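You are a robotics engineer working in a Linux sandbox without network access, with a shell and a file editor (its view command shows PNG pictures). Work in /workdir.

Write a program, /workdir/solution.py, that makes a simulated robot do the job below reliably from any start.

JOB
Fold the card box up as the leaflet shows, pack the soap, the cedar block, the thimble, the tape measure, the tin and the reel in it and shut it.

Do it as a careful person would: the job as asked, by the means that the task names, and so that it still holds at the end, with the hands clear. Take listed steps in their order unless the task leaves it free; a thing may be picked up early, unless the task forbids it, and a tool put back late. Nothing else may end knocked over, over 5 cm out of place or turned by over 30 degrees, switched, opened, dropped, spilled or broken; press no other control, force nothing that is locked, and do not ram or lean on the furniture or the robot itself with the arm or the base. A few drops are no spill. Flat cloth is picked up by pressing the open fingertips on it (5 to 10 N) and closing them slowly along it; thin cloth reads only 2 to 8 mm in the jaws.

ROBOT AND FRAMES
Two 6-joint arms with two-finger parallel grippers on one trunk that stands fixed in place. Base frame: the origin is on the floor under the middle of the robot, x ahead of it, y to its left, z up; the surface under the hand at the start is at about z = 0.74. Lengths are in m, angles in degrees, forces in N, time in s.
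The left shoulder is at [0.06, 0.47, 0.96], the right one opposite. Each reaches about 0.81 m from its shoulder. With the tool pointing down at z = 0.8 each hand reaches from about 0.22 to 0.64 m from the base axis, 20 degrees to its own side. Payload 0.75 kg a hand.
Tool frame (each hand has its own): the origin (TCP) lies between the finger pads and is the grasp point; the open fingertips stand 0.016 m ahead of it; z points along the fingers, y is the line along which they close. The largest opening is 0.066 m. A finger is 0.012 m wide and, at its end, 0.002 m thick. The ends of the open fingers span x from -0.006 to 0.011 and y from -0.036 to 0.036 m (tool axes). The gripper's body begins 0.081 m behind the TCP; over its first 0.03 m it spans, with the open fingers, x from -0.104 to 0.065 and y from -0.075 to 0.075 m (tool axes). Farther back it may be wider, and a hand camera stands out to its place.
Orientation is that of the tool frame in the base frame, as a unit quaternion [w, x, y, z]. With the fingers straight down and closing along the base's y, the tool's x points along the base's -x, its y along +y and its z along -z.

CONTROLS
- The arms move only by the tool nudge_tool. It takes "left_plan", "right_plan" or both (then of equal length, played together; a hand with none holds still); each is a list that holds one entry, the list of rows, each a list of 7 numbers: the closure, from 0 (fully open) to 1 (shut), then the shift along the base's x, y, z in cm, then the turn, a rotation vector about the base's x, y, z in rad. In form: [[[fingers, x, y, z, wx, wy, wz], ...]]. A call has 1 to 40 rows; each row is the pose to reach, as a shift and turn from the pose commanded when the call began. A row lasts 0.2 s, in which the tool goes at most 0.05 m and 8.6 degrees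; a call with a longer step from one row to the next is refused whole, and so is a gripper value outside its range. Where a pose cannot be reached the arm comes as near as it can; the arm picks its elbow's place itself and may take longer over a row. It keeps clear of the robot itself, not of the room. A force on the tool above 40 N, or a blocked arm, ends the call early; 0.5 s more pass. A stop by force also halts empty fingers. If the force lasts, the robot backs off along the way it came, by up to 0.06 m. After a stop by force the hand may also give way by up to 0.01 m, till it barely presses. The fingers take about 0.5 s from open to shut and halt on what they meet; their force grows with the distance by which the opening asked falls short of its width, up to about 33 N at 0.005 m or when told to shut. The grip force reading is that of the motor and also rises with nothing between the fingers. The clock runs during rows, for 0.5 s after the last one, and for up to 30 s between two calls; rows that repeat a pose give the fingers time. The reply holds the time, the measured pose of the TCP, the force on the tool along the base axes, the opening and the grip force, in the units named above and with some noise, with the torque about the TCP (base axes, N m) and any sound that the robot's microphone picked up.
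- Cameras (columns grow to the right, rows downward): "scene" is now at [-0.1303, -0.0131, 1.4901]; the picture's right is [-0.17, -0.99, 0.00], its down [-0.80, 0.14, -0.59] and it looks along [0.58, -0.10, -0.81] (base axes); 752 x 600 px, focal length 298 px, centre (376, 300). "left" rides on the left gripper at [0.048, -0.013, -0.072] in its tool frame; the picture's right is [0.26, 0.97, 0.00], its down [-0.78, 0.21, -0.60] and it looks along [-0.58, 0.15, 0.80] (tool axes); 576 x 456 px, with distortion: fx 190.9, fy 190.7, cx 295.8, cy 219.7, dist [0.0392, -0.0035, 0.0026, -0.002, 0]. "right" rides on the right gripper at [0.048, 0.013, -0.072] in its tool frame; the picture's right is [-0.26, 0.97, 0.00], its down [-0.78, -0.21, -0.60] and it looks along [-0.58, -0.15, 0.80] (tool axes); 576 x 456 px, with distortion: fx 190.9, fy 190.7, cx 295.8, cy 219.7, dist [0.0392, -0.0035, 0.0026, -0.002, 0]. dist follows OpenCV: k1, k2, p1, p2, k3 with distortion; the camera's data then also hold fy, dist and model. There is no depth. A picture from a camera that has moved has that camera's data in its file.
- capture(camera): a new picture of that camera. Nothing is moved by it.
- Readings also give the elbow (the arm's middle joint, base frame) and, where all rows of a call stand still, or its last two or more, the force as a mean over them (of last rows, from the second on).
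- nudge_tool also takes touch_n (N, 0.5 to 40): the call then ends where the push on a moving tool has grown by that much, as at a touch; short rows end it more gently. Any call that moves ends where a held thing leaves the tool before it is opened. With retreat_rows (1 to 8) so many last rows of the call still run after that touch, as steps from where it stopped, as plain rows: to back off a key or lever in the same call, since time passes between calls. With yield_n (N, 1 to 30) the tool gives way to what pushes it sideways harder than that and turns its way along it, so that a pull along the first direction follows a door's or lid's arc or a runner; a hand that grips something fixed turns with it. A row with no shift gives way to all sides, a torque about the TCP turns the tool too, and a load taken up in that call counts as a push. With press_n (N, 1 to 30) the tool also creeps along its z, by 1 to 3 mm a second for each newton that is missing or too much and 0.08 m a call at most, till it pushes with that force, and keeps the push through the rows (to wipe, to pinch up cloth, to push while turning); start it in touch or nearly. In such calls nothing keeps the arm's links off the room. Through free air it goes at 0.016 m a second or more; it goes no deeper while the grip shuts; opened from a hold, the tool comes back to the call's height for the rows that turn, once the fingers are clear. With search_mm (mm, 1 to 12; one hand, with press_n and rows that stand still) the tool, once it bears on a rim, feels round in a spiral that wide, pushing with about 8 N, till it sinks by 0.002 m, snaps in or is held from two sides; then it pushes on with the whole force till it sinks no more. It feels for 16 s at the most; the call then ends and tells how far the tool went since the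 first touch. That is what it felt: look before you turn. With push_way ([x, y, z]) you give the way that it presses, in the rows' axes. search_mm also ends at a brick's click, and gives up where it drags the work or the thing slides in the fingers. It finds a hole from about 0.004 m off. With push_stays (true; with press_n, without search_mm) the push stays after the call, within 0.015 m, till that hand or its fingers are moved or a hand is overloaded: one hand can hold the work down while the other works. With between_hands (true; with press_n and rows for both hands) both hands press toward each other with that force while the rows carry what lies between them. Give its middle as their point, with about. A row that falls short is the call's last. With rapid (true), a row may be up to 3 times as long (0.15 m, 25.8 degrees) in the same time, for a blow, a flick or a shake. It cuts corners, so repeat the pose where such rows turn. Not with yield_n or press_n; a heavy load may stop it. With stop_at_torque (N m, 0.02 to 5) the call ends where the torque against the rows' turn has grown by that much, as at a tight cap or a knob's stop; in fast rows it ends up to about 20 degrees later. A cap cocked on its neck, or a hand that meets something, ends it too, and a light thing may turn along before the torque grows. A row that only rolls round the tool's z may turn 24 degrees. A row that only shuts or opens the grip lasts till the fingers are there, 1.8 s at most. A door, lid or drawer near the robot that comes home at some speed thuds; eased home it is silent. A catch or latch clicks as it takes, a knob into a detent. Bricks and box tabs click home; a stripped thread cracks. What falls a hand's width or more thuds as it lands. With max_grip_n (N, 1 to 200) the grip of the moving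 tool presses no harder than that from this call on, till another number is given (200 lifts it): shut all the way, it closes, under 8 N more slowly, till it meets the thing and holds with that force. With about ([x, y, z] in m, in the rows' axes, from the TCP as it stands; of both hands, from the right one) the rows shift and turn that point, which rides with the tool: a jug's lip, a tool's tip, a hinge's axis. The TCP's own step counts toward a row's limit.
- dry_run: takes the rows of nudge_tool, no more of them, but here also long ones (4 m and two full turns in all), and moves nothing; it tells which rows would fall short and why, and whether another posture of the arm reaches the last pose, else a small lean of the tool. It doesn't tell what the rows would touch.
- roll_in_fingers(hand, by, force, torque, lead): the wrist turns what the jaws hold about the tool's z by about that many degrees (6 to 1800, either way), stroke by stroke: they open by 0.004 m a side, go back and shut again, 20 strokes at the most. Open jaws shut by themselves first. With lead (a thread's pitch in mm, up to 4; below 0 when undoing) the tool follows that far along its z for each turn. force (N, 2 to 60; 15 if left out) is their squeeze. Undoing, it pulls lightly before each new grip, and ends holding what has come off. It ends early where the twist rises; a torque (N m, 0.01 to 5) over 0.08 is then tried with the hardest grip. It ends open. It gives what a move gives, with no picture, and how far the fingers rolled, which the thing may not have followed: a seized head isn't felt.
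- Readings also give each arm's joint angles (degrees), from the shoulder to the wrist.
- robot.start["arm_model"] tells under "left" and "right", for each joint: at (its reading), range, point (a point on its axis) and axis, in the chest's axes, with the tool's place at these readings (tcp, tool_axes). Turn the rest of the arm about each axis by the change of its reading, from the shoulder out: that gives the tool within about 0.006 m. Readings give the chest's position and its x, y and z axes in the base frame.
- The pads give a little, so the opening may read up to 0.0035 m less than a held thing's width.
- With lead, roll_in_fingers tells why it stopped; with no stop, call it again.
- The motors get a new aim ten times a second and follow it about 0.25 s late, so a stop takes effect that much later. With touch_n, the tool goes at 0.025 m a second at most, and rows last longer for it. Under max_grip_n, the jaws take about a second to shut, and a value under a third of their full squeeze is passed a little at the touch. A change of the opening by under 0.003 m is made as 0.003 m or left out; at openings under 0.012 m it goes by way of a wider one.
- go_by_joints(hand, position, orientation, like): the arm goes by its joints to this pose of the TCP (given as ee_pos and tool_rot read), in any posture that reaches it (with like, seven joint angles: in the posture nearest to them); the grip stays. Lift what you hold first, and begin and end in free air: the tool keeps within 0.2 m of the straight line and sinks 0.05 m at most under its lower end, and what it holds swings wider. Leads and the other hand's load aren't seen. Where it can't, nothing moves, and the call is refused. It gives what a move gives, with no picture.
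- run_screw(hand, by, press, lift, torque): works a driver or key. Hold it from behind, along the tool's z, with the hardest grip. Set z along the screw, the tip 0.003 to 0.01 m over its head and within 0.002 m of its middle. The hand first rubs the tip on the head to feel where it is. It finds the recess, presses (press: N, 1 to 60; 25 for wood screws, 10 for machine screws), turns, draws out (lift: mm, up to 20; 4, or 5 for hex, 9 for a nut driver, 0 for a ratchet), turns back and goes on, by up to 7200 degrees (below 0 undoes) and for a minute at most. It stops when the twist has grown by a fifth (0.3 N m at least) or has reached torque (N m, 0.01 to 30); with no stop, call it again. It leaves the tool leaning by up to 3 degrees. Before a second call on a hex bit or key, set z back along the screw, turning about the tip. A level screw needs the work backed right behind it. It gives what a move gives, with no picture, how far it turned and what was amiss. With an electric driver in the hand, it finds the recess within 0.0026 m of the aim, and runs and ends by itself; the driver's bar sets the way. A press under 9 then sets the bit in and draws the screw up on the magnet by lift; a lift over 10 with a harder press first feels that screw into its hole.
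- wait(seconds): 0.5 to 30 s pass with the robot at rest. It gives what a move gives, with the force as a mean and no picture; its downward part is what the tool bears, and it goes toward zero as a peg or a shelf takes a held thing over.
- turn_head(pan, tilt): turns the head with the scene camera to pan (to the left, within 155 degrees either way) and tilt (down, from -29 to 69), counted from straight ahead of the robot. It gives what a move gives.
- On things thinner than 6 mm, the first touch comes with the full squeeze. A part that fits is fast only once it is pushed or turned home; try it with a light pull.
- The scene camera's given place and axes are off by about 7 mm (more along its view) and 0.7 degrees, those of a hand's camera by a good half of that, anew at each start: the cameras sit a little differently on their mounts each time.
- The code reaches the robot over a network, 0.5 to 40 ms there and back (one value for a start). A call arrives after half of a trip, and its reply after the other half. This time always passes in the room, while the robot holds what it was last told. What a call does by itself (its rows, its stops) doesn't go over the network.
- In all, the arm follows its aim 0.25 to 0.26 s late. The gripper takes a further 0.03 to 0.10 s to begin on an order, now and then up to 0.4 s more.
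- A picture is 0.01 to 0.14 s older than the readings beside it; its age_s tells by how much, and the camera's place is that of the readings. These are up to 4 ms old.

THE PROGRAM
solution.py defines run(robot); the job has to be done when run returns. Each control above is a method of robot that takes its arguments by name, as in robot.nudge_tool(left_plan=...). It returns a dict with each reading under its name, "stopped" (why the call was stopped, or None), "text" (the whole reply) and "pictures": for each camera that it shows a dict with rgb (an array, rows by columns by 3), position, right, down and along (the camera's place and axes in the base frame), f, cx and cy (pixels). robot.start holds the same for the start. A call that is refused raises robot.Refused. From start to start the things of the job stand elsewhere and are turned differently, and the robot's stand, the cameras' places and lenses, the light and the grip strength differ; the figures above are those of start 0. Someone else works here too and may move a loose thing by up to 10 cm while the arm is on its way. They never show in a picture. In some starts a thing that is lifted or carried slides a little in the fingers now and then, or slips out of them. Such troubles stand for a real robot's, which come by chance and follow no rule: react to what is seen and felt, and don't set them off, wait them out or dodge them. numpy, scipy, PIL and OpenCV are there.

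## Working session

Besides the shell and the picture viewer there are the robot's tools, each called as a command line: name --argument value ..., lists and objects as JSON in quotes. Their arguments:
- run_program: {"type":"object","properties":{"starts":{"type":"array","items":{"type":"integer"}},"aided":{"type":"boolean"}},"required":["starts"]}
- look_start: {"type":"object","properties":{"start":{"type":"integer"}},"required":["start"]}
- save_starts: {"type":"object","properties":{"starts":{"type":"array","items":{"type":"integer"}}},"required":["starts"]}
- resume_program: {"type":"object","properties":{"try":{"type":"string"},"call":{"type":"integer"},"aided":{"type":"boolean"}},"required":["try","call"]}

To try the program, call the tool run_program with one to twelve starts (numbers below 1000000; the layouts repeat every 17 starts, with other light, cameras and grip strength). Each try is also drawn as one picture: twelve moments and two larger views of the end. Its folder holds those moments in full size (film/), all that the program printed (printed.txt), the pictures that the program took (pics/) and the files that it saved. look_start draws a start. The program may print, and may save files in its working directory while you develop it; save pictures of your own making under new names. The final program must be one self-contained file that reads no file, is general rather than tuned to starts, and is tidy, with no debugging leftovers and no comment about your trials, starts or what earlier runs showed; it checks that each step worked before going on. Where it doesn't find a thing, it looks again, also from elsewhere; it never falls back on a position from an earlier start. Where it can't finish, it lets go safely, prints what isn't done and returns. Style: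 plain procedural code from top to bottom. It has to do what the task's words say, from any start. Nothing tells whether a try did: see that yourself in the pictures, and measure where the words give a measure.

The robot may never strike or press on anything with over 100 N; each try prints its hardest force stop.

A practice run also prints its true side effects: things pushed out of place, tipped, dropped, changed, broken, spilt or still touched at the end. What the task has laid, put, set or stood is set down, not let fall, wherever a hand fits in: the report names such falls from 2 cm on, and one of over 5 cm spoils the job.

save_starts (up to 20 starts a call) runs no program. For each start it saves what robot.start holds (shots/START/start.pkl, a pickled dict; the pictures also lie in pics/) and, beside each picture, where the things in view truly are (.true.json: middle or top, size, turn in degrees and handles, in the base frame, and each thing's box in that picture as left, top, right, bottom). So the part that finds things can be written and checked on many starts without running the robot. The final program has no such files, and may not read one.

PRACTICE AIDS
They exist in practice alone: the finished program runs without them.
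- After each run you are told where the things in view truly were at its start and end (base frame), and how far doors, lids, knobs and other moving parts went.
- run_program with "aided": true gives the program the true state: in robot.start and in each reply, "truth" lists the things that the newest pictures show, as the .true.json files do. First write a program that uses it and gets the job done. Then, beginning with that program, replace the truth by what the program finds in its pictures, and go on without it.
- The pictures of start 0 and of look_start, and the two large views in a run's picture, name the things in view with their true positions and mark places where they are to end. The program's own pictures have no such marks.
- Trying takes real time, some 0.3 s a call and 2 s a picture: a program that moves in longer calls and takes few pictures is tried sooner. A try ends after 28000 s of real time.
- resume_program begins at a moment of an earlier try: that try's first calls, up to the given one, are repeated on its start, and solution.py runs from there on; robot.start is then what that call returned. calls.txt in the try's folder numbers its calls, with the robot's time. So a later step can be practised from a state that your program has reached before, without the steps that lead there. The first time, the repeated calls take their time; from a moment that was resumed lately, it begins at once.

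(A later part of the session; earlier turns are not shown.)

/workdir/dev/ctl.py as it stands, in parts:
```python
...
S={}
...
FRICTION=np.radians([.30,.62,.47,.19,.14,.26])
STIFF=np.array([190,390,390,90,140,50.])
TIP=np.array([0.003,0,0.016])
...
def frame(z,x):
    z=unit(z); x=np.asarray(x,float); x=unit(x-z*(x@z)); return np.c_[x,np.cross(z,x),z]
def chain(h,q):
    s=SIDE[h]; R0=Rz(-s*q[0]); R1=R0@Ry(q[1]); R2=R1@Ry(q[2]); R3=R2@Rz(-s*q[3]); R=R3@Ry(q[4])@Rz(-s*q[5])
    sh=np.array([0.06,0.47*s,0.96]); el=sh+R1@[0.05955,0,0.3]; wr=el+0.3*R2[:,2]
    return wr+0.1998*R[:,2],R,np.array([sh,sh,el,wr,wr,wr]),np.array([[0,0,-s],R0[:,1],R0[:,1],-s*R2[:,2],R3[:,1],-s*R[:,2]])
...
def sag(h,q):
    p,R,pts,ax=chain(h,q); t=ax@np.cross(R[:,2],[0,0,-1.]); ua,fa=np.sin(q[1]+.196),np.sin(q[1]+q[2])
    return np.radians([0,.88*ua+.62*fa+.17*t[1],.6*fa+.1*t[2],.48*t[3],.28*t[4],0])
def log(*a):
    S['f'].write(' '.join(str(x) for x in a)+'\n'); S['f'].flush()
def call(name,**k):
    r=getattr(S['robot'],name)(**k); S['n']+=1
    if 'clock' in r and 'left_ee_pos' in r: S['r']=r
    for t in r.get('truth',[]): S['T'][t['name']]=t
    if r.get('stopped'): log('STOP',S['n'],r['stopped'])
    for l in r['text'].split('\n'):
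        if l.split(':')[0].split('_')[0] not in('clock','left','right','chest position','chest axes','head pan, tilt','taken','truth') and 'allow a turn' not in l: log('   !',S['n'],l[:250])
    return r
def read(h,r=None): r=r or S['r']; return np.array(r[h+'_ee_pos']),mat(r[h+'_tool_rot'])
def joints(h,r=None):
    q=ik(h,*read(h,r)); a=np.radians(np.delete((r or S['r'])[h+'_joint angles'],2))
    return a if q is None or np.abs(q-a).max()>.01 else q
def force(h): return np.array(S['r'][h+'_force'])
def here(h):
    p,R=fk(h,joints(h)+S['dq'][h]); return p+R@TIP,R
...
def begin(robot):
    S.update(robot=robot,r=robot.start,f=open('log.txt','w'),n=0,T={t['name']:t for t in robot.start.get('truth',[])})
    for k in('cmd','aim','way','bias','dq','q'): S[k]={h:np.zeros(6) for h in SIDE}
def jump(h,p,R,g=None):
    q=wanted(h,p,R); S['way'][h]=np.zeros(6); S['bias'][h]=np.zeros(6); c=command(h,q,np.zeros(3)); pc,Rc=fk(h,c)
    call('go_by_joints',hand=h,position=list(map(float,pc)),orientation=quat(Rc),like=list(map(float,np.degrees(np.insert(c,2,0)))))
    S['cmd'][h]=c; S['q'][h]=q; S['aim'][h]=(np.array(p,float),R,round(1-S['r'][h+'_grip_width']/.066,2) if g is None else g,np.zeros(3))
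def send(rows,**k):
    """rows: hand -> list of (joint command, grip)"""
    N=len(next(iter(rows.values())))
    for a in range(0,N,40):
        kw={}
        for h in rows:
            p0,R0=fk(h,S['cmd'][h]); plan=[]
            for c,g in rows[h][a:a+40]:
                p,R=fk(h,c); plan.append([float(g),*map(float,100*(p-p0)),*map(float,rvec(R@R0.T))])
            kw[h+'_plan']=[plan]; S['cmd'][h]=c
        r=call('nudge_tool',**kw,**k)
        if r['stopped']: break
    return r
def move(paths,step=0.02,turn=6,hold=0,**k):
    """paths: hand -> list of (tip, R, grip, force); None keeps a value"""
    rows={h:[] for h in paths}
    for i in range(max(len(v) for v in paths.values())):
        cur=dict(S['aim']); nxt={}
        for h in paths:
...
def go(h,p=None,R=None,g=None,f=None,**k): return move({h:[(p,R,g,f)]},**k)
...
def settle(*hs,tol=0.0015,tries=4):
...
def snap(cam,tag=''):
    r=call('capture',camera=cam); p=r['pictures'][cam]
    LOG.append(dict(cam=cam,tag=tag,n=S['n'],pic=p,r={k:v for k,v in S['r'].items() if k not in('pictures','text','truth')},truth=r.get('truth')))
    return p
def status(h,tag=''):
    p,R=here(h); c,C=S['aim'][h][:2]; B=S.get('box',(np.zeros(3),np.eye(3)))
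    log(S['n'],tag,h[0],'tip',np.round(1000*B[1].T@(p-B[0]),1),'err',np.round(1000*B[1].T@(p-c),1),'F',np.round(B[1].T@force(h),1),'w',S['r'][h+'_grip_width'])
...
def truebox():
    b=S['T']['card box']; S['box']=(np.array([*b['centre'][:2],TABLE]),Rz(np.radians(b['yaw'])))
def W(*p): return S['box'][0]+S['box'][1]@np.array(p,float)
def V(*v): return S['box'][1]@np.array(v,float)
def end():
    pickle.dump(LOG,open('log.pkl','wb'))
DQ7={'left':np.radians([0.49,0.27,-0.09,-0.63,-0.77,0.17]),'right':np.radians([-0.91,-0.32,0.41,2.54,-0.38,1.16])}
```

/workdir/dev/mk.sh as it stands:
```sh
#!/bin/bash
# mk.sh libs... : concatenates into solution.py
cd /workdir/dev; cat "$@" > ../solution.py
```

```bash
cd /workdir; cat $(ls -d runs/* | tail -1)/log.txt
```

```text
6  r tip [-1.4 69.   7. ] err [-1.4 -1.   2. ] F [ 1.9  4.9 16.3] w 0.0659
variant 0.15 0.6 9
10  l tip [110.9 -48.5   7.4] err [-1.5  1.5  0.5] F [ 6.8 -5.6  6.2] w 0.0659
  outer [ 0.1435 -0.0485  0.0025]
11 touch |  | [0.452, 0.011, 0.741] -174.0 0
  outer [ 0.1429 -0.0495  0.0037]
13 up | rside 1 | [0.452, 0.011, 0.741] -174.0 0
  outer [ 0.1347 -0.0524  0.0157]
15 up2 | lbackear 1; rbackear 1; rside 1 | [0.453, 0.012, 0.741] -174.0 0
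variant 0.15 0.6 9
21  l tip [111.5 -48.8   7.7] err [-0.9  1.2  0.8] F [ 5.4 -3.6  3.7] w 0.0659
  outer [ 0.1441 -0.0488  0.0028]
22 touch | lbackear 1; rbackear 1; rside 1 | [0.453, 0.012, 0.741] -174.0 0
  outer [ 0.1428 -0.0501  0.0047]
24 up | lbackear 1; rbackear 1; rside 2 | [0.454, 0.012, 0.742] -175.0 0
  outer [ 0.1347 -0.0529  0.018 ]
26 up2 | lbackear 1; rbackear 1; rside 1 | [0.454, 0.012, 0.741] -175.0 0
variant 0.15 0 9
31  l tip [111.2 -51.7   6.6] err [-1.2 -1.7 -0.3] F [ 4.6 -3.2  0.8] w 0.0659
  outer [ 0.1438 -0.0517  0.0017]
32 touch | lbackear 1; rbackear 1; rside 1 | [0.454, 0.012, 0.741] -175.0 0
  outer [ 0.1306 -0.0544  0.0082]
34 up | lbackear 1; rbackear 1; rside 1 | [0.455, 0.012, 0.741] -175.0 0
  outer [ 0.1345 -0.0545  0.0151]
36 up2 | lbackear 1; rbackear 1; rside 1 | [0.455, 0.012, 0.741] -175.0 0
variant 0.15 0 15
43  l tip [ 90.9 -55.6  12.2] err [-21.4  -5.6   5.3] F [ 1.8 -2.8  1.2] w 0.0659
  outer [ 0.1236 -0.0556  0.0073]
44 touch | lbackear 1; rbackear 1; rside 1 | [0.454, 0.012, 0.741] -175.0 0
  outer [ 0.1219 -0.0545  0.0127]
46 up | lbackear 1; rbackear 1; rside 1 | [0.454, 0.012, 0.741] -175.0 0
  outer [ 0.1271 -0.0532  0.0199]
48 up2 | lbackear 1; rbackear 1; rside 1 | [0.454, 0.012, 0.741] -175.0 0
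variant 0.6 0 9
53  l tip [115.6 -49.5  18.1] err [-1.1  0.5 -0.8] F [ 4.5 -1.4  0.2] w 0.0659
  outer [ 0.1439 -0.0495  0.0012]
54 touch | lbackear 1; rbackear 1; rside 1 | [0.455, 0.012, 0.741] -175.0 0
  outer [ 0.1335 -0.056   0.0066]
56 up | lbackear 1; rbackear 1 | [0.455, 0.012, 0.741] -175.0 0
  outer [ 0.1341 -0.0542  0.0174]
58 up2 | lbackear 1; rbackear 1 | [0.455, 0.012, 0.741] -175.0 0
variant 1.0 0 9
64  l tip [120.3 -50.6  26.7] err [-1.4 -0.6  1.3] F [ 5.3 -4.   2.4] w 0.0659
  outer [ 0.1436 -0.0506  0.0033]
65 touch | lbackear 1; rbackear 1 | [0.455, 0.013, 0.741] -175.0 0
  outer [ 0.133  -0.056   0.0068]
67 up | lbackear 1; rbackear 1; rside 1 | [0.455, 0.013, 0.741] -175.0 0
  outer [ 0.1353 -0.0574  0.0137]
69 up2 | lbackear 1; rbackear 1; rside 1 | [0.455, 0.013, 0.741] -175.0 0
variant 1.5 0 9
   ! 70 left hand out of reach, approached as far as the arm can: row 5 (row 5: the arm would meet the robot's body; short by 0.001 m and 5.0 degrees)
   ! 71 left hand out of reach, approached as far as the arm can: row 1 (row 1: the arm would meet the robot's body; short by 0.005 m and 1.0 degrees)
   ! 75 left hand out of reach, approached as far as the arm can: row 2 (row 2: the arm would meet the robot's body; short by 0.004 m and 0.0 degrees)
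76  l tip [123.1 -57.3  75. ] err [-3.6 -7.3 45.5] F [ 0.3 -1.6  0.8] w 0.0659
  outer [ 0.1414 -0.0573  0.0475]
77 touch | lbackear 1; rbackear 1; rside 1 | [0.455, 0.013, 0.741] -175.0 0
  outer [ 0.1408 -0.0583  0.0537]
79 up | lbackear 1; rbackear 1; rside 1 | [0.455, 0.013, 0.741] -175.0 0
  outer [ 0.1412 -0.0602  0.0615]
81 up2 | lbackear 1; rbackear 1; rside 1 | [0.455, 0.013, 0.741] -175.0 0
```

```bash
cd /workdir; cat > dev/e5.py <<'EOF'
def run(robot):
    begin(robot); S['dq']=DQ7; truebox()
    try: work()
    except ValueError as e: log('ERR',e)
    end()
def ang(n): return S['T']['card box '+n]['now']
def work():
    L,R_='left','right'
    RR=frame(V(0,-.8,-1),V(0,1,0)); RL=frame(V(-.15,.6,-1),V(0,-1,0))
    jump(R_,W(0,.12,.15),RR); jump(L,W(.13,-.06,.15),RL)
    go(R_,W(0.0,.05,.012)); settle(R_); go(R_,W(0,.05,.005),f=[0,0,-24],step=.003); status(R_)
    for tx,ty,F in((.15,.6,8),(.15,.6,14),(.5,.6,12)):
        if ang('right side')>12: break
        RL=frame(V(-tx,ty,-1),V(0,-1,0)); o=RL[:,1]*np.sign(RL[:,1]@V(1,0,0))*.033
        log('variant',tx,ty,F)
        move({L:[(W(.16,-.05,.05)-o,None,0,[0,0,0]),(W(.16,-.05,.05)-o,RL),(W(.153,-.05,.012)-o,)]}); settle(L)
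        go(L,W(.153,-.05,.002)-o,f=[0,0,-2],step=.003)
        go(L,W(.145,-.05,.002)-o,f=V(-F,0,-5),step=.002)
        for z in range(-2,22,1):
            go(L,W(.145,-.05,.002+z*.001)-o,f=V(-F,0,0)); snap('left'); p=S['box'][1].T@(here(L)[0]+o-S['box'][0])
            log(z,np.round(p*1000,1),np.round(S['box'][1].T@force(L),1),ang('right side'),S['T']['card box']['centre'])
            if p[0]<.137 and ang('right side')<5: break
        truebox()
EOF
dev/mk.sh ctl.py e5.py
```

```text
(no output)
```

run_program --starts '[7]' --aided true

```text
start 7: the program ran to its end; ended at 55 s after 93 calls; force stops 0; side effects: care box is still touched; picture: runs/011_start7/film.png
truly, at the start (base frame, m): card box middle [0.451, 0.01, 0.741], turned -174.0 degrees; soap middle [0.57, 0.316, 0.75], turned -145.0 degrees; card box inside top [0.451, 0.009, 0.743], turned -174.0 degrees; cedar block middle [0.404, -0.362, 0.749], turned -159.0 degrees; thimble middle [0.612, -0.432, 0.751], turned -69.0 degrees; tape measure middle [0.283, -0.286, 0.748], turned -47.0 degrees; tin middle [0.456, 0.268, 0.749], turned 136.0 degrees; reel middle [0.378, 0.354, 0.752], turned -112.0 degrees; card box inner wall middle [0.434, 0.17, 0.741], turned to 0.0 degrees (shut 90.0, open 0.0); card box wall top middle [0.437, 0.143, 0.741], turned to -0.0 degrees (shut 90.0, open 0.0); card box front wall middle [0.44, 0.116, 0.741], turned to -0.0 degrees (shut 90.0, open 0.0); card box right front ear middle [0.32, 0.104, 0.741], turned to -0.0 degrees (shut 90.0, open 0.0); card box right side middle [0.331, -0.003, 0.741], turned to 0.0 degrees (shut 90.0, open 0.0); card box left front ear middle [0.559, 0.13, 0.741], turned to -0.0 degrees (shut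 90.0, open 0.0); card box right back ear middle [0.343, -0.107, 0.741], turned to 0.0 degrees (shut 90.0, open 0.0); card box left side middle [0.571, 0.024, 0.741], turned to 0.0 degrees (shut 90.0, open 0.0)
truly, at the end (base frame, m): card box middle [0.459, 0.013, 0.741], turned -176.0 degrees; soap middle [0.57, 0.316, 0.75], turned -145.0 degrees; card box inside top [0.459, 0.011, 0.743], turned -176.0 degrees; cedar block middle [0.404, -0.362, 0.749], turned -159.0 degrees; tape measure middle [0.283, -0.286, 0.748], turned -47.0 degrees; tin middle [0.456, 0.268, 0.749], turned 136.0 degrees; reel middle [0.378, 0.354, 0.752], turned -112.0 degrees; card box back wall middle [0.466, -0.093, 0.742], turned to 0.0 degrees (shut 90.0, open 0.0); card box right front ear middle [0.331, 0.111, 0.742], turned to 0.0 degrees (shut 90.0, open 0.0); card box right side middle [0.338, 0.004, 0.742], turned to 0.8 degrees (shut 90.0, open 0.0); card box front wall middle [0.451, 0.118, 0.742], turned to 0.0 degrees (shut 90.0, open 0.0); card box right back ear middle [0.346, -0.101, 0.742], turned to 0.0 degrees (shut 90.0, open 0.0); card box left back ear middle [0.586, -0.083, 0.742], turned to 0.0 degrees (shut 90.0, open 0.0); card box wall top middle [0.449, 0.146, 0.742], turned to -0.0 degrees (shut 90.0, open 0.0); card box left side middle [0.579, 0.022, 0.742], turned to 0.0 degrees (shut 90.0, open 0.0); card box lid middle [0.474, -0.193, 0.742], turned to -0.0 degrees (shut 90.0, open 0.0)
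truly, parts that move: card box inner wall turns from 90 (shut) to 0 (open) degrees: 0 at the start, 0 to 0 on the way, 0 at the end; card box wall top turns from 90 (shut) to 0 (open) degrees: -0 at the start, -0 to -0 on the way, -0 at the end; card box front wall turns from 90 (shut) to 0 (open) degrees: -0 at the start, -0 to -0 on the way, 0 at the end; card box right front ear turns from 90 (shut) to 0 (open) degrees: -0 at the start, -0 to -0 on the way, 0 at the end; card box right side turns from 90 (shut) to 0 (open) degrees: 0 at the start, 0 to 9.8 on the way, 0.8 at the end; card box left front ear turns from 90 (shut) to 0 (open) degrees: -0 at the start, -0 to -0 on the way, -0 at the end; card box right back ear turns from 90 (shut) to 0 (open) degrees: 0 at the start, 0 to 0 on the way, 0 at the end; card box left side turns from 90 (shut) to 0 (open) degrees: 0 at the start, 0 to 0 on the way, 0 at the end
```

```bash
cd /workdir; cat $(ls -d runs/* | tail -1)/log.txt
```

```text
5  r tip [-0.2 49.9  6.5] err [-0.2 -0.1  1.5] F [ 6.5  6.8 21.6] w 0.0659
variant 0.15 0.6 8
-2 [144.1 -46.3   2.6] [ 4.7 -3.2  6. ] 0.0 [0.452, 0.012, 0.741]
-1 [143.5 -46.8   2.5] [4.9 2.3 1.3] 0.0 [0.452, 0.012, 0.741]
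0 [142.9 -47.1   2.7] [ 3.   1.6 -1.1] 0.0 [0.452, 0.012, 0.741]
1 [142.7 -47.2   2.8] [ 2.9 -0.6 -3.1] 0.1 [0.453, 0.012, 0.741]
2 [142.6 -47.2   3.1] [ 2.7  1.4 -2.4] 0.4 [0.453, 0.012, 0.741]
3 [142.6 -47.5   3.7] [ 2.2  1.8 -2.7] 1.1 [0.453, 0.012, 0.741]
4 [142.5 -47.4   4.2] [ 3.4  1.4 -3.4] 1.7 [0.453, 0.012, 0.741]
5 [142.3 -47.6   5.4] [ 2.9  3.3 -2.9] 3.2 [0.453, 0.012, 0.741]
6 [142.1 -47.9   6.7] [ 1.7  3.1 -4.3] 4.3 [0.453, 0.013, 0.741]
7 [141.9 -48.3   7.3] [ 1.   2.8 -2.9] 4.3 [0.453, 0.013, 0.741]
8 [131.9 -52.5  10.8] [-1.6  1.9 -1.4] 0.9 [0.453, 0.013, 0.741]
variant 0.15 0.6 14
-2 [143.8 -48.6   2.7] [ 8.9 -5.9  5.8] 0.9 [0.454, 0.013, 0.741]
-1 [142.9 -49.2   2.5] [ 7.9 -1.3  2.4] 0.8 [0.454, 0.013, 0.741]
0 [142.7 -48.8   3.2] [ 5.   0.4 -2. ] 1.0 [0.455, 0.013, 0.741]
1 [142.5 -49.1   2.6] [ 4.8 -1.3 -1.8] 1.0 [0.455, 0.013, 0.741]
2 [142.3 -48.8   3.1] [ 5.6 -1.5 -2. ] 1.2 [0.455, 0.013, 0.741]
3 [142.1 -48.9   3.2] [ 5.   1.1 -2.8] 1.3 [0.455, 0.013, 0.741]
4 [141.7 -49.    4.3] [ 5.1  1.3 -3.4] 2.5 [0.455, 0.013, 0.741]
5 [141.6 -49.2   5.8] [ 4.3  2.1 -2.6] 4.2 [0.455, 0.013, 0.741]
6 [141.3 -49.2   6.6] [ 3.8  1.4 -4.6] 5.0 [0.456, 0.013, 0.741]
7 [141.1 -49.2   6.9] [ 4.3  0.5 -3.8] 5.4 [0.456, 0.013, 0.741]
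8 [140.9 -49.5   6.9] [ 4.8  1.5 -4.2] 5.7 [0.456, 0.013, 0.741]
9 [140.2 -50.2   8.6] [ 4.5  2.9 -4. ] 8.0 [0.456, 0.013, 0.741]
10 [140.  -50.2   9.6] [ 4.4  1.9 -5.1] 8.7 [0.456, 0.013, 0.741]
11 [140.3 -50.3  10.4] [ 3.3  2.  -4.6] 9.7 [0.457, 0.013, 0.741]
12 [139.3 -50.5  10.5] [ 3.2  2.4 -4.1] 9.8 [0.457, 0.013, 0.741]
13 [123.6 -59.   14.8] [ 0.1  0.5 -0.8] 0.2 [0.457, 0.013, 0.741]
variant 0.5 0.6 12
-2 [144.8 -47.7   3. ] [ 9.  -7.4  5.4] 0.1 [0.457, 0.013, 0.741]
-1 [144.4 -48.3   2.9] [ 4.2  1.8 -1.8] 0.1 [0.457, 0.013, 0.741]
0 [144.  -48.8   3.7] [ 4.5 -0.1 -1.9] 1.4 [0.458, 0.013, 0.741]
1 [143.8 -48.6   4. ] [ 5.1  1.1 -2. ] 1.5 [0.458, 0.013, 0.741]
2 [143.7 -48.6   4. ] [ 3.9  1.5 -2.8] 1.7 [0.458, 0.013, 0.741]
3 [143.7 -48.6   5. ] [ 5.   1.2 -3.3] 2.4 [0.458, 0.013, 0.741]
4 [143.1 -49.2   6.7] [ 4.6  2.6 -3.6] 4.3 [0.458, 0.013, 0.741]
5 [142.9 -49.4   6.9] [ 5.   3.2 -3. ] 4.5 [0.458, 0.013, 0.741]
6 [142.7 -49.5   7.1] [ 3.6  2.4 -3.2] 4.8 [0.459, 0.013, 0.741]
7 [127.  -57.6  11.7] [ 0.3  1.5 -1.1] 0.8 [0.459, 0.013, 0.741]
```

```bash
cd /workdir; cat > dev/e6.py <<'EOF'
def run(robot):
    begin(robot); S['dq']=DQ7; rng=np.random.default_rng(1); D=[]
    h='left'; jump('right',[.3,-.4,.95],frame([0,0,-1],[-1,0,0]))
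    for p,z in (([.29,.2],[.15,-.6,-1]),([.62,.17],[.5,-.9,-1]),([.30,.24],[0,0,-1])):
        R=frame(z,[0,1,0]); jump(h,[*p,.85],R); go(h,[*p,.755],g=1); go(h,[*p,.742],f=[0,0,-15],step=.003)
        for i in range(16):
            f=np.array([rng.uniform(-14,14),rng.uniform(-14,14),rng.uniform(-28,-14)]); go(h,f=f,hold=2)
            q=joints(h); pp,R,pts,ax=chain(h,q); F=force(h); T=np.array(S['r'][h+'_wrist_torque'])
            D.append((q-S['cmd'][h]-sag(h,q),np.cross(ax,pp-pts)@F+ax@T,np.cross(ax,pp+R@TIP-pts)@F,f,F))
        go(h,f=[0,0,0]); go(h,[*p,.85])
    E,T,T2,f,F=[np.array(x) for x in zip(*D)]
    for j in range(6):
        for t in (T,T2):
            c=np.polyfit(E[:,j],t[:,j],1); log(j,c,np.std(np.polyval(c,E[:,j])-t[:,j]),np.std(t[:,j]),np.degrees(np.std(E[:,j])))
    log(np.c_[f,F][:8])
EOF
dev/mk.sh ctl.py e6.py
```

```text
(no output)
```

run_program --starts '[7]'

```text
start 7: the program ran to its end; ended at 116 s after 64 calls; force stops 1, the hardest at 42 N; side effects: none; picture: runs/012_start7/film.png
truly, at the start (base frame, m): card box middle [0.451, 0.01, 0.741], turned -174.0 degrees; soap middle [0.57, 0.316, 0.75], turned -145.0 degrees; card box inside top [0.451, 0.009, 0.743], turned -174.0 degrees; cedar block middle [0.404, -0.362, 0.749], turned -159.0 degrees; thimble middle [0.612, -0.432, 0.751], turned -69.0 degrees; tape measure middle [0.283, -0.286, 0.748], turned -47.0 degrees; tin middle [0.456, 0.268, 0.749], turned 136.0 degrees; reel middle [0.378, 0.354, 0.752], turned -112.0 degrees; card box inner wall middle [0.434, 0.17, 0.741], turned to 0.0 degrees (shut 90.0, open 0.0); card box wall top middle [0.437, 0.143, 0.741], turned to -0.0 degrees (shut 90.0, open 0.0); card box front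 wall middle [0.44, 0.116, 0.741], turned to -0.0 degrees (shut 90.0, open 0.0); card box right front ear middle [0.32, 0.104, 0.741], turned to -0.0 degrees (shut 90.0, open 0.0); card box right side middle [0.331, -0.003, 0.741], turned to 0.0 degrees (shut 90.0, open 0.0); card box left front ear middle [0.559, 0.13, 0.741], turned to -0.0 degrees (shut 90.0, open 0.0); card box right back ear middle [0.343, -0.107, 0.741], turned to 0.0 degrees (shut 90.0, open 0.0); card box left side middle [0.571, 0.024, 0.741], turned to 0.0 degrees (shut 90.0, open 0.0)
truly, at the end (base frame, m): card box middle [0.451, 0.01, 0.741], turned -174.0 degrees; soap middle [0.57, 0.316, 0.75], turned -145.0 degrees; card box inside top [0.451, 0.009, 0.743], turned -174.0 degrees; cedar block middle [0.404, -0.362, 0.749], turned -159.0 degrees; thimble middle [0.612, -0.432, 0.751], turned -69.0 degrees; tape measure middle [0.283, -0.286, 0.748], turned -47.0 degrees; tin middle [0.456, 0.268, 0.749], turned 136.0 degrees; reel middle [0.378, 0.354, 0.752], turned -112.0 degrees; card box right front ear middle [0.32, 0.104, 0.741], turned to -0.0 degrees (shut 90.0, open 0.0); card box inner wall middle [0.434, 0.17, 0.741], turned to 0.0 degrees (shut 90.0, open 0.0); card box wall top middle [0.437, 0.143, 0.741], turned to -0.0 degrees (shut 90.0, open 0.0); card box front wall middle [0.44, 0.116, 0.741], turned to -0.0 degrees (shut 90.0, open 0.0); card box right side middle [0.331, -0.003, 0.741], turned to 0.0 degrees (shut 90.0, open 0.0); card box right lid wing middle [0.364, -0.21, 0.741], turned to 0.0 degrees (shut 90.0, open 0.0); card box left front ear middle [0.559, 0.13, 0.741], turned to -0.0 degrees (shut 90.0, open 0.0); card box lid flap middle [0.484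, -0.29, 0.741], turned to 0.0 degrees (shut 90.0, open 0.0)
truly, parts that move: card box inner wall turns from 90 (shut) to 0 (open) degrees: 0 at the start, 0 to 0 on the way, 0 at the end; card box wall top turns from 90 (shut) to 0 (open) degrees: -0 at the start, -0 to -0 on the way, -0 at the end; card box front wall turns from 90 (shut) to 0 (open) degrees: -0 at the start, -0 to -0 on the way, -0 at the end; card box right front ear turns from 90 (shut) to 0 (open) degrees: -0 at the start, -0 to -0 on the way, -0 at the end; card box right side turns from 90 (shut) to 0 (open) degrees: 0 at the start, 0 to 0 on the way, 0 at the end; card box left front ear turns from 90 (shut) to 0 (open) degrees: -0 at the start, -0 to -0 on the way, -0 at the end; card box right back ear turns from 90 (shut) to 0 (open) degrees: 0 at the start, 0 to 0 on the way, 0 at the end; card box left side turns from 90 (shut) to 0 (open) degrees: 0 at the start, 0 to 0 on the way, 0 at the end
```

```bash
cd /workdir; cat $(ls -d runs/* | tail -1)/log.txt
```

```text
STOP 5 stopped in row 3 (left hand): the force on the tool passed its limit at 42 N (the readings are from after the stop); the commanded pose is now the measured one
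   ! 5 stops so far: 1, the hardest at 42 N
   ! 5 stopped in row 3 (left hand): the force on the tool passed its limit at 42 N (the readings are from after the stop); the commanded pose is now the measured one
   ! 6 stops so far: 1, the hardest at 42 N
   ! 7 stops so far: 1, the hardest at 42 N
   ! 8 stops so far: 1, the hardest at 42 N
   ! 9 stops so far: 1, the hardest at 42 N
   ! 10 stops so far: 1, the hardest at 42 N
   ! 11 stops so far: 1, the hardest at 42 N
   ! 12 stops so far: 1, the hardest at 42 N
   ! 13 stops so far: 1, the hardest at 42 N
   ! 14 stops so far: 1, the hardest at 42 N
   ! 15 stops so far: 1, the hardest at 42 N
   ! 16 stops so far: 1, the hardest at 42 N
   ! 17 stops so far: 1, the hardest at 42 N
   ! 18 stops so far: 1, the hardest at 42 N
   ! 19 stops so far: 1, the hardest at 42 N
   ! 20 stops so far: 1, the hardest at 42 N
   ! 21 stops so far: 1, the hardest at 42 N
   ! 22 stops so far: 1, the hardest at 42 N
   ! 23 stops so far: 1, the hardest at 42 N
   ! 24 stops so far: 1, the hardest at 42 N
   ! 25 stops so far: 1, the hardest at 42 N
   ! 26 stops so far: 1, the hardest at 42 N
   ! 27 stops so far: 1, the hardest at 42 N
   ! 28 stops so far: 1, the hardest at 42 N
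   ! 29 stops so far: 1, the hardest at 42 N
   ! 30 stops so far: 1, the hardest at 42 N
   ! 31 stops so far: 1, the hardest at 42 N
   ! 32 stops so far: 1, the hardest at 42 N
   ! 33 stops so far: 1, the hardest at 42 N
   ! 34 stops so far: 1, the hardest at 42 N
   ! 35 stops so far: 1, the hardest at 42 N
   ! 36 stops so far: 1, the hardest at 42 N
   ! 37 stops so far: 1, the hardest at 42 N
   ! 38 stops so far: 1, the hardest at 42 N
   ! 39 stops so far: 1, the hardest at 42 N
   ! 40 stops so far: 1, the hardest at 42 N
   ! 41 stops so far: 1, the hardest at 42 N
   ! 42 stops so far: 1, the hardest at 42 N
   ! 43 stops so far: 1, the hardest at 42 N
   ! 44 stops so far: 1, the hardest at 42 N
   ! 45 stops so far: 1, the hardest at 42 N
   ! 46 stops so far: 1, the hardest at 42 N
   ! 47 stops so far: 1, the hardest at 42 N
   ! 48 stops so far: 1, the hardest at 42 N
   ! 49 stops so far: 1, the hardest at 42 N
   ! 50 stops so far: 1, the hardest at 42 N
   ! 51 stops so far: 1, the hardest at 42 N
   ! 52 stops so far: 1, the hardest at 42 N
   ! 53 stops so far: 1, the hardest at 42 N
   ! 54 stops so far: 1, the hardest at 42 N
   ! 55 stops so far: 1, the hardest at 42 N
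   ! 56 stops so far: 1, the hardest at 42 N
   ! 57 stops so far: 1, the hardest at 42 N
   ! 58 stops so far: 1, the hardest at 42 N
   ! 59 stops so far: 1, the hardest at 42 N
   ! 60 stops so far: 1, the hardest at 42 N
   ! 61 stops so far: 1, the hardest at 42 N
   ! 62 stops so far: 1, the hardest at 42 N
   ! 63 stops so far: 1, the hardest at 42 N
   ! 64 stops so far: 1, the hardest at 42 N
0 [66.9881 -0.2585] 0.6154611010930996 1.5456214011610474 1.2126619695034913
0 [66.7685 -0.2593] 0.6206061835621746 1.5434211583197386 1.2126619695034913
1 [27.8068 -3.6969] 3.885682244284009 3.893910733005544 0.5213271913693356
1 [31.3637 -3.5676] 3.9006277689999016 3.911053011763525 0.5213271913693356
2 [231.1973   0.4705] 0.9718330601066821 2.1271051654577486 0.46890900302146105
2 [232.8467   0.4916] 0.9789589692597338 2.142369034066082 0.46890900302146105
3 [32.2498  0.2191] 0.33515645403792343 0.5328115609727203 0.7358707355236025
3 [33.3501  0.2301] 0.3529764703143735 0.5550289663368637 0.7358707355236025
4 [24.1825  0.2068] 0.8700311224394985 0.9191166382231947 0.7021366458971612
4 [20.7896  0.2893] 0.881107696739348 0.9172010087750283 0.7021366458971612
5 [ 0.3001 -0.0076] 0.040816119673142796 0.04088018510439282 0.43680056264608436
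5 [ 0.3168 -0.0005] 0.012471955503082948 0.012703706488859634 0.43680056264608436
[[  0.331   12.613  -25.9818   0.7     -0.2     -1.6   ]
 [ 12.5622  -5.2687 -22.0734   0.6     -0.1     -1.2   ]
 [  9.1757  -2.5424 -20.3057  -1.       0.6     -1.3   ]
 [-13.2283   7.0984 -20.466    0.7      0.3     -0.6   ]
 [ -4.7675   8.076  -23.7553  -0.2      0.8     -0.1   ]
 [ -1.3021 -10.2468 -22.3564   0.4      0.1     -1.3   ]
 [ -8.3033  -6.6552 -17.4949   0.6     -0.9      0.8   ]
 [ -6.1486  -0.4147 -14.2697  -0.5     -0.3      0.2   ]]
```

```bash
cd /workdir; python3 - <<'EOF'
s=open('dev/ctl.py').read()
s=s.replace("'taken','truth')","'taken','truth','stops so far')")
s=s.replace("""        if r['stopped']: break
    return r
def move""","""        if r['stopped']:
            for h in rows:
                if h in r['stopped'] or 'hand' not in r['stopped']:
                    S['cmd'][h]=joints(h); S['q'][h]=joints(h); S['way'][h]=np.zeros(6); S['aim'][h]=here(h)+(S['aim'][h][2],np.zeros(3))
            break
    return r
def move""")
s=s.replace("STIFF=np.array([190,390,390,90,140,50.])","STIFF=np.array([70,330,260,30,50,15.])")
open('dev/ctl.py','w').write(s)
s=open('dev/e6.py').read()
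s=s.replace("rng.uniform(-14,14),rng.uniform(-14,14),rng.uniform(-28,-14)","rng.uniform(-8,8),rng.uniform(-8,8),rng.uniform(-22,-8)").replace("go(h,f=f,hold=2)","go(h,f=f,hold=2); log(i,np.round(f),force(h),np.round(1000*(here(h)[0]-S['aim'][h][0]))) if i<4 else 0").replace("    log(np.c_[f,F][:8])","    pickle.dump(D,open('k.pkl','wb'))").replace("(T,T2)","(T,)")
open('dev/e6.py','w').write(s)
EOF
dev/mk.sh ctl.py e6.py
```

```text
(no output)
```

run_program --starts '[7]'

```text
start 7: the program ran to its end; ended at 99 s after 64 calls; force stops 1, the hardest at 43 N; side effects: none; picture: runs/013_start7/film.png
truly, at the start (base frame, m): card box middle [0.451, 0.01, 0.741], turned -174.0 degrees; soap middle [0.57, 0.316, 0.75], turned -145.0 degrees; card box inside top [0.451, 0.009, 0.743], turned -174.0 degrees; cedar block middle [0.404, -0.362, 0.749], turned -159.0 degrees; thimble middle [0.612, -0.432, 0.751], turned -69.0 degrees; tape measure middle [0.283, -0.286, 0.748], turned -47.0 degrees; tin middle [0.456, 0.268, 0.749], turned 136.0 degrees; reel middle [0.378, 0.354, 0.752], turned -112.0 degrees; card box inner wall middle [0.434, 0.17, 0.741], turned to 0.0 degrees (shut 90.0, open 0.0); card box wall top middle [0.437, 0.143, 0.741], turned to -0.0 degrees (shut 90.0, open 0.0); card box front wall middle [0.44, 0.116, 0.741], turned to -0.0 degrees (shut 90.0, open 0.0); card box right front ear middle [0.32, 0.104, 0.741], turned to -0.0 degrees (shut 90.0, open 0.0); card box right side middle [0.331, -0.003, 0.741], turned to 0.0 degrees (shut 90.0, open 0.0); card box left front ear middle [0.559, 0.13, 0.741], turned to -0.0 degrees (shut 90.0, open 0.0); card box right back ear middle [0.343, -0.107, 0.741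], turned to 0.0 degrees (shut 90.0, open 0.0); card box left side middle [0.571, 0.024, 0.741], turned to 0.0 degrees (shut 90.0, open 0.0)
truly, at the end (base frame, m): card box middle [0.451, 0.01, 0.741], turned -174.0 degrees; soap middle [0.57, 0.316, 0.75], turned -145.0 degrees; card box inside top [0.451, 0.009, 0.743], turned -174.0 degrees; cedar block middle [0.404, -0.362, 0.749], turned -159.0 degrees; thimble middle [0.612, -0.432, 0.751], turned -69.0 degrees; tape measure middle [0.283, -0.286, 0.748], turned -47.0 degrees; tin middle [0.456, 0.268, 0.749], turned 136.0 degrees; reel middle [0.378, 0.354, 0.752], turned -112.0 degrees; card box right front ear middle [0.32, 0.104, 0.741], turned to -0.0 degrees (shut 90.0, open 0.0); card box inner wall middle [0.434, 0.17, 0.741], turned to 0.0 degrees (shut 90.0, open 0.0); card box wall top middle [0.437, 0.143, 0.741], turned to -0.0 degrees (shut 90.0, open 0.0); card box front wall middle [0.44, 0.116, 0.741], turned to -0.0 degrees (shut 90.0, open 0.0); card box right side middle [0.331, -0.003, 0.741], turned to 0.0 degrees (shut 90.0, open 0.0); card box right lid wing middle [0.364, -0.21, 0.741], turned to 0.0 degrees (shut 90.0, open 0.0); card box left front ear middle [0.559, 0.13, 0.741], turned to -0.0 degrees (shut 90.0, open 0.0); card box lid flap middle [0.484, -0.29, 0.741], turned to 0.0 degrees (shut 90.0, open 0.0)
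truly, parts that move: card box inner wall turns from 90 (shut) to 0 (open) degrees: 0 at the start, 0 to 0 on the way, 0 at the end; card box wall top turns from 90 (shut) to 0 (open) degrees: -0 at the start, -0 to -0 on the way, -0 at the end; card box front wall turns from 90 (shut) to 0 (open) degrees: -0 at the start, -0 to -0 on the way, -0 at the end; card box right front ear turns from 90 (shut) to 0 (open) degrees: -0 at the start, -0 to -0 on the way, -0 at the end; card box right side turns from 90 (shut) to 0 (open) degrees: 0 at the start, 0 to 0 on the way, 0 at the end; card box left front ear turns from 90 (shut) to 0 (open) degrees: -0 at the start, -0 to -0 on the way, -0 at the end; card box right back ear turns from 90 (shut) to 0 (open) degrees: 0 at the start, 0 to 0 on the way, 0 at the end; card box left side turns from 90 (shut) to 0 (open) degrees: 0 at the start, 0 to 0 on the way, 0 at the end
```

```bash
cd /workdir; cat $(ls -d runs/* | tail -1)/log.txt
```

```text
STOP 5 stopped in row 1 (left hand): the force on the tool passed its limit at 43 N (the readings are from after the stop); the commanded pose is now the measured one
   ! 5 stopped in row 1 (left hand): the force on the tool passed its limit at 43 N (the readings are from after the stop); the commanded pose is now the measured one
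0 [  0.   7. -20.] [ 0.5  0.5 -0.4] [0. 0. 0.]
1 [  7.  -3. -16.] [-0.8 -1.2  1.4] [ 5.  4. -1.]
2 [  5.  -1. -14.] [-0.6 -2.7  2.8] [ 5.  4. -1.]
3 [ -8.   4. -14.] [ 7.6 -2.7  8. ] [ 2.  5. -1.]
0 [ -6.   5. -12.] [-4.4  0.8 18.1] [-2.  0.  0.]
1 [  5.  -5. -11.] [-8.3  6.1 11.4] [ 1. -0.  0.]
2 [ -5.  -7. -10.] [3.4 7.4 8.9] [-3. -3.  0.]
3 [  6.   6. -15.] [-15.4  -4.3  18.9] [-1. -3. -0.]
0 [ -6.   2. -17.] [ 6.3 -2.2 13. ] [-5.  5. -3.]
1 [  4.   2. -16.] [-5.8  0.9 20.9] [-4.  5. -3.]
2 [  6.   2. -11.] [-11.4   0.7  18.4] [-4.  5. -3.]
3 [ -3.   1. -19.] [ 1.5  0.5 18.6] [-5.  5. -3.]
0 [81.2881 -0.021 ] 0.36641124224914 2.6310640268373473 1.8364289083072185
1 [286.0154   2.4793] 1.1855349620948097 3.074997485841145 0.5683740321970819
2 [243.8825   0.1582] 0.8642175919396294 2.4463302074946673 0.537663637765691
3 [27.2522  0.056 ] 0.47041237102054834 0.6501362681056274 0.943494977394724
4 [81.8417  0.008 ] 0.27619446005752835 1.2872235157590115 0.8801713937346307
5 [ 0.7979 -0.0113] 0.053580960043300645 0.05433699963212944 0.6486396641817177
```

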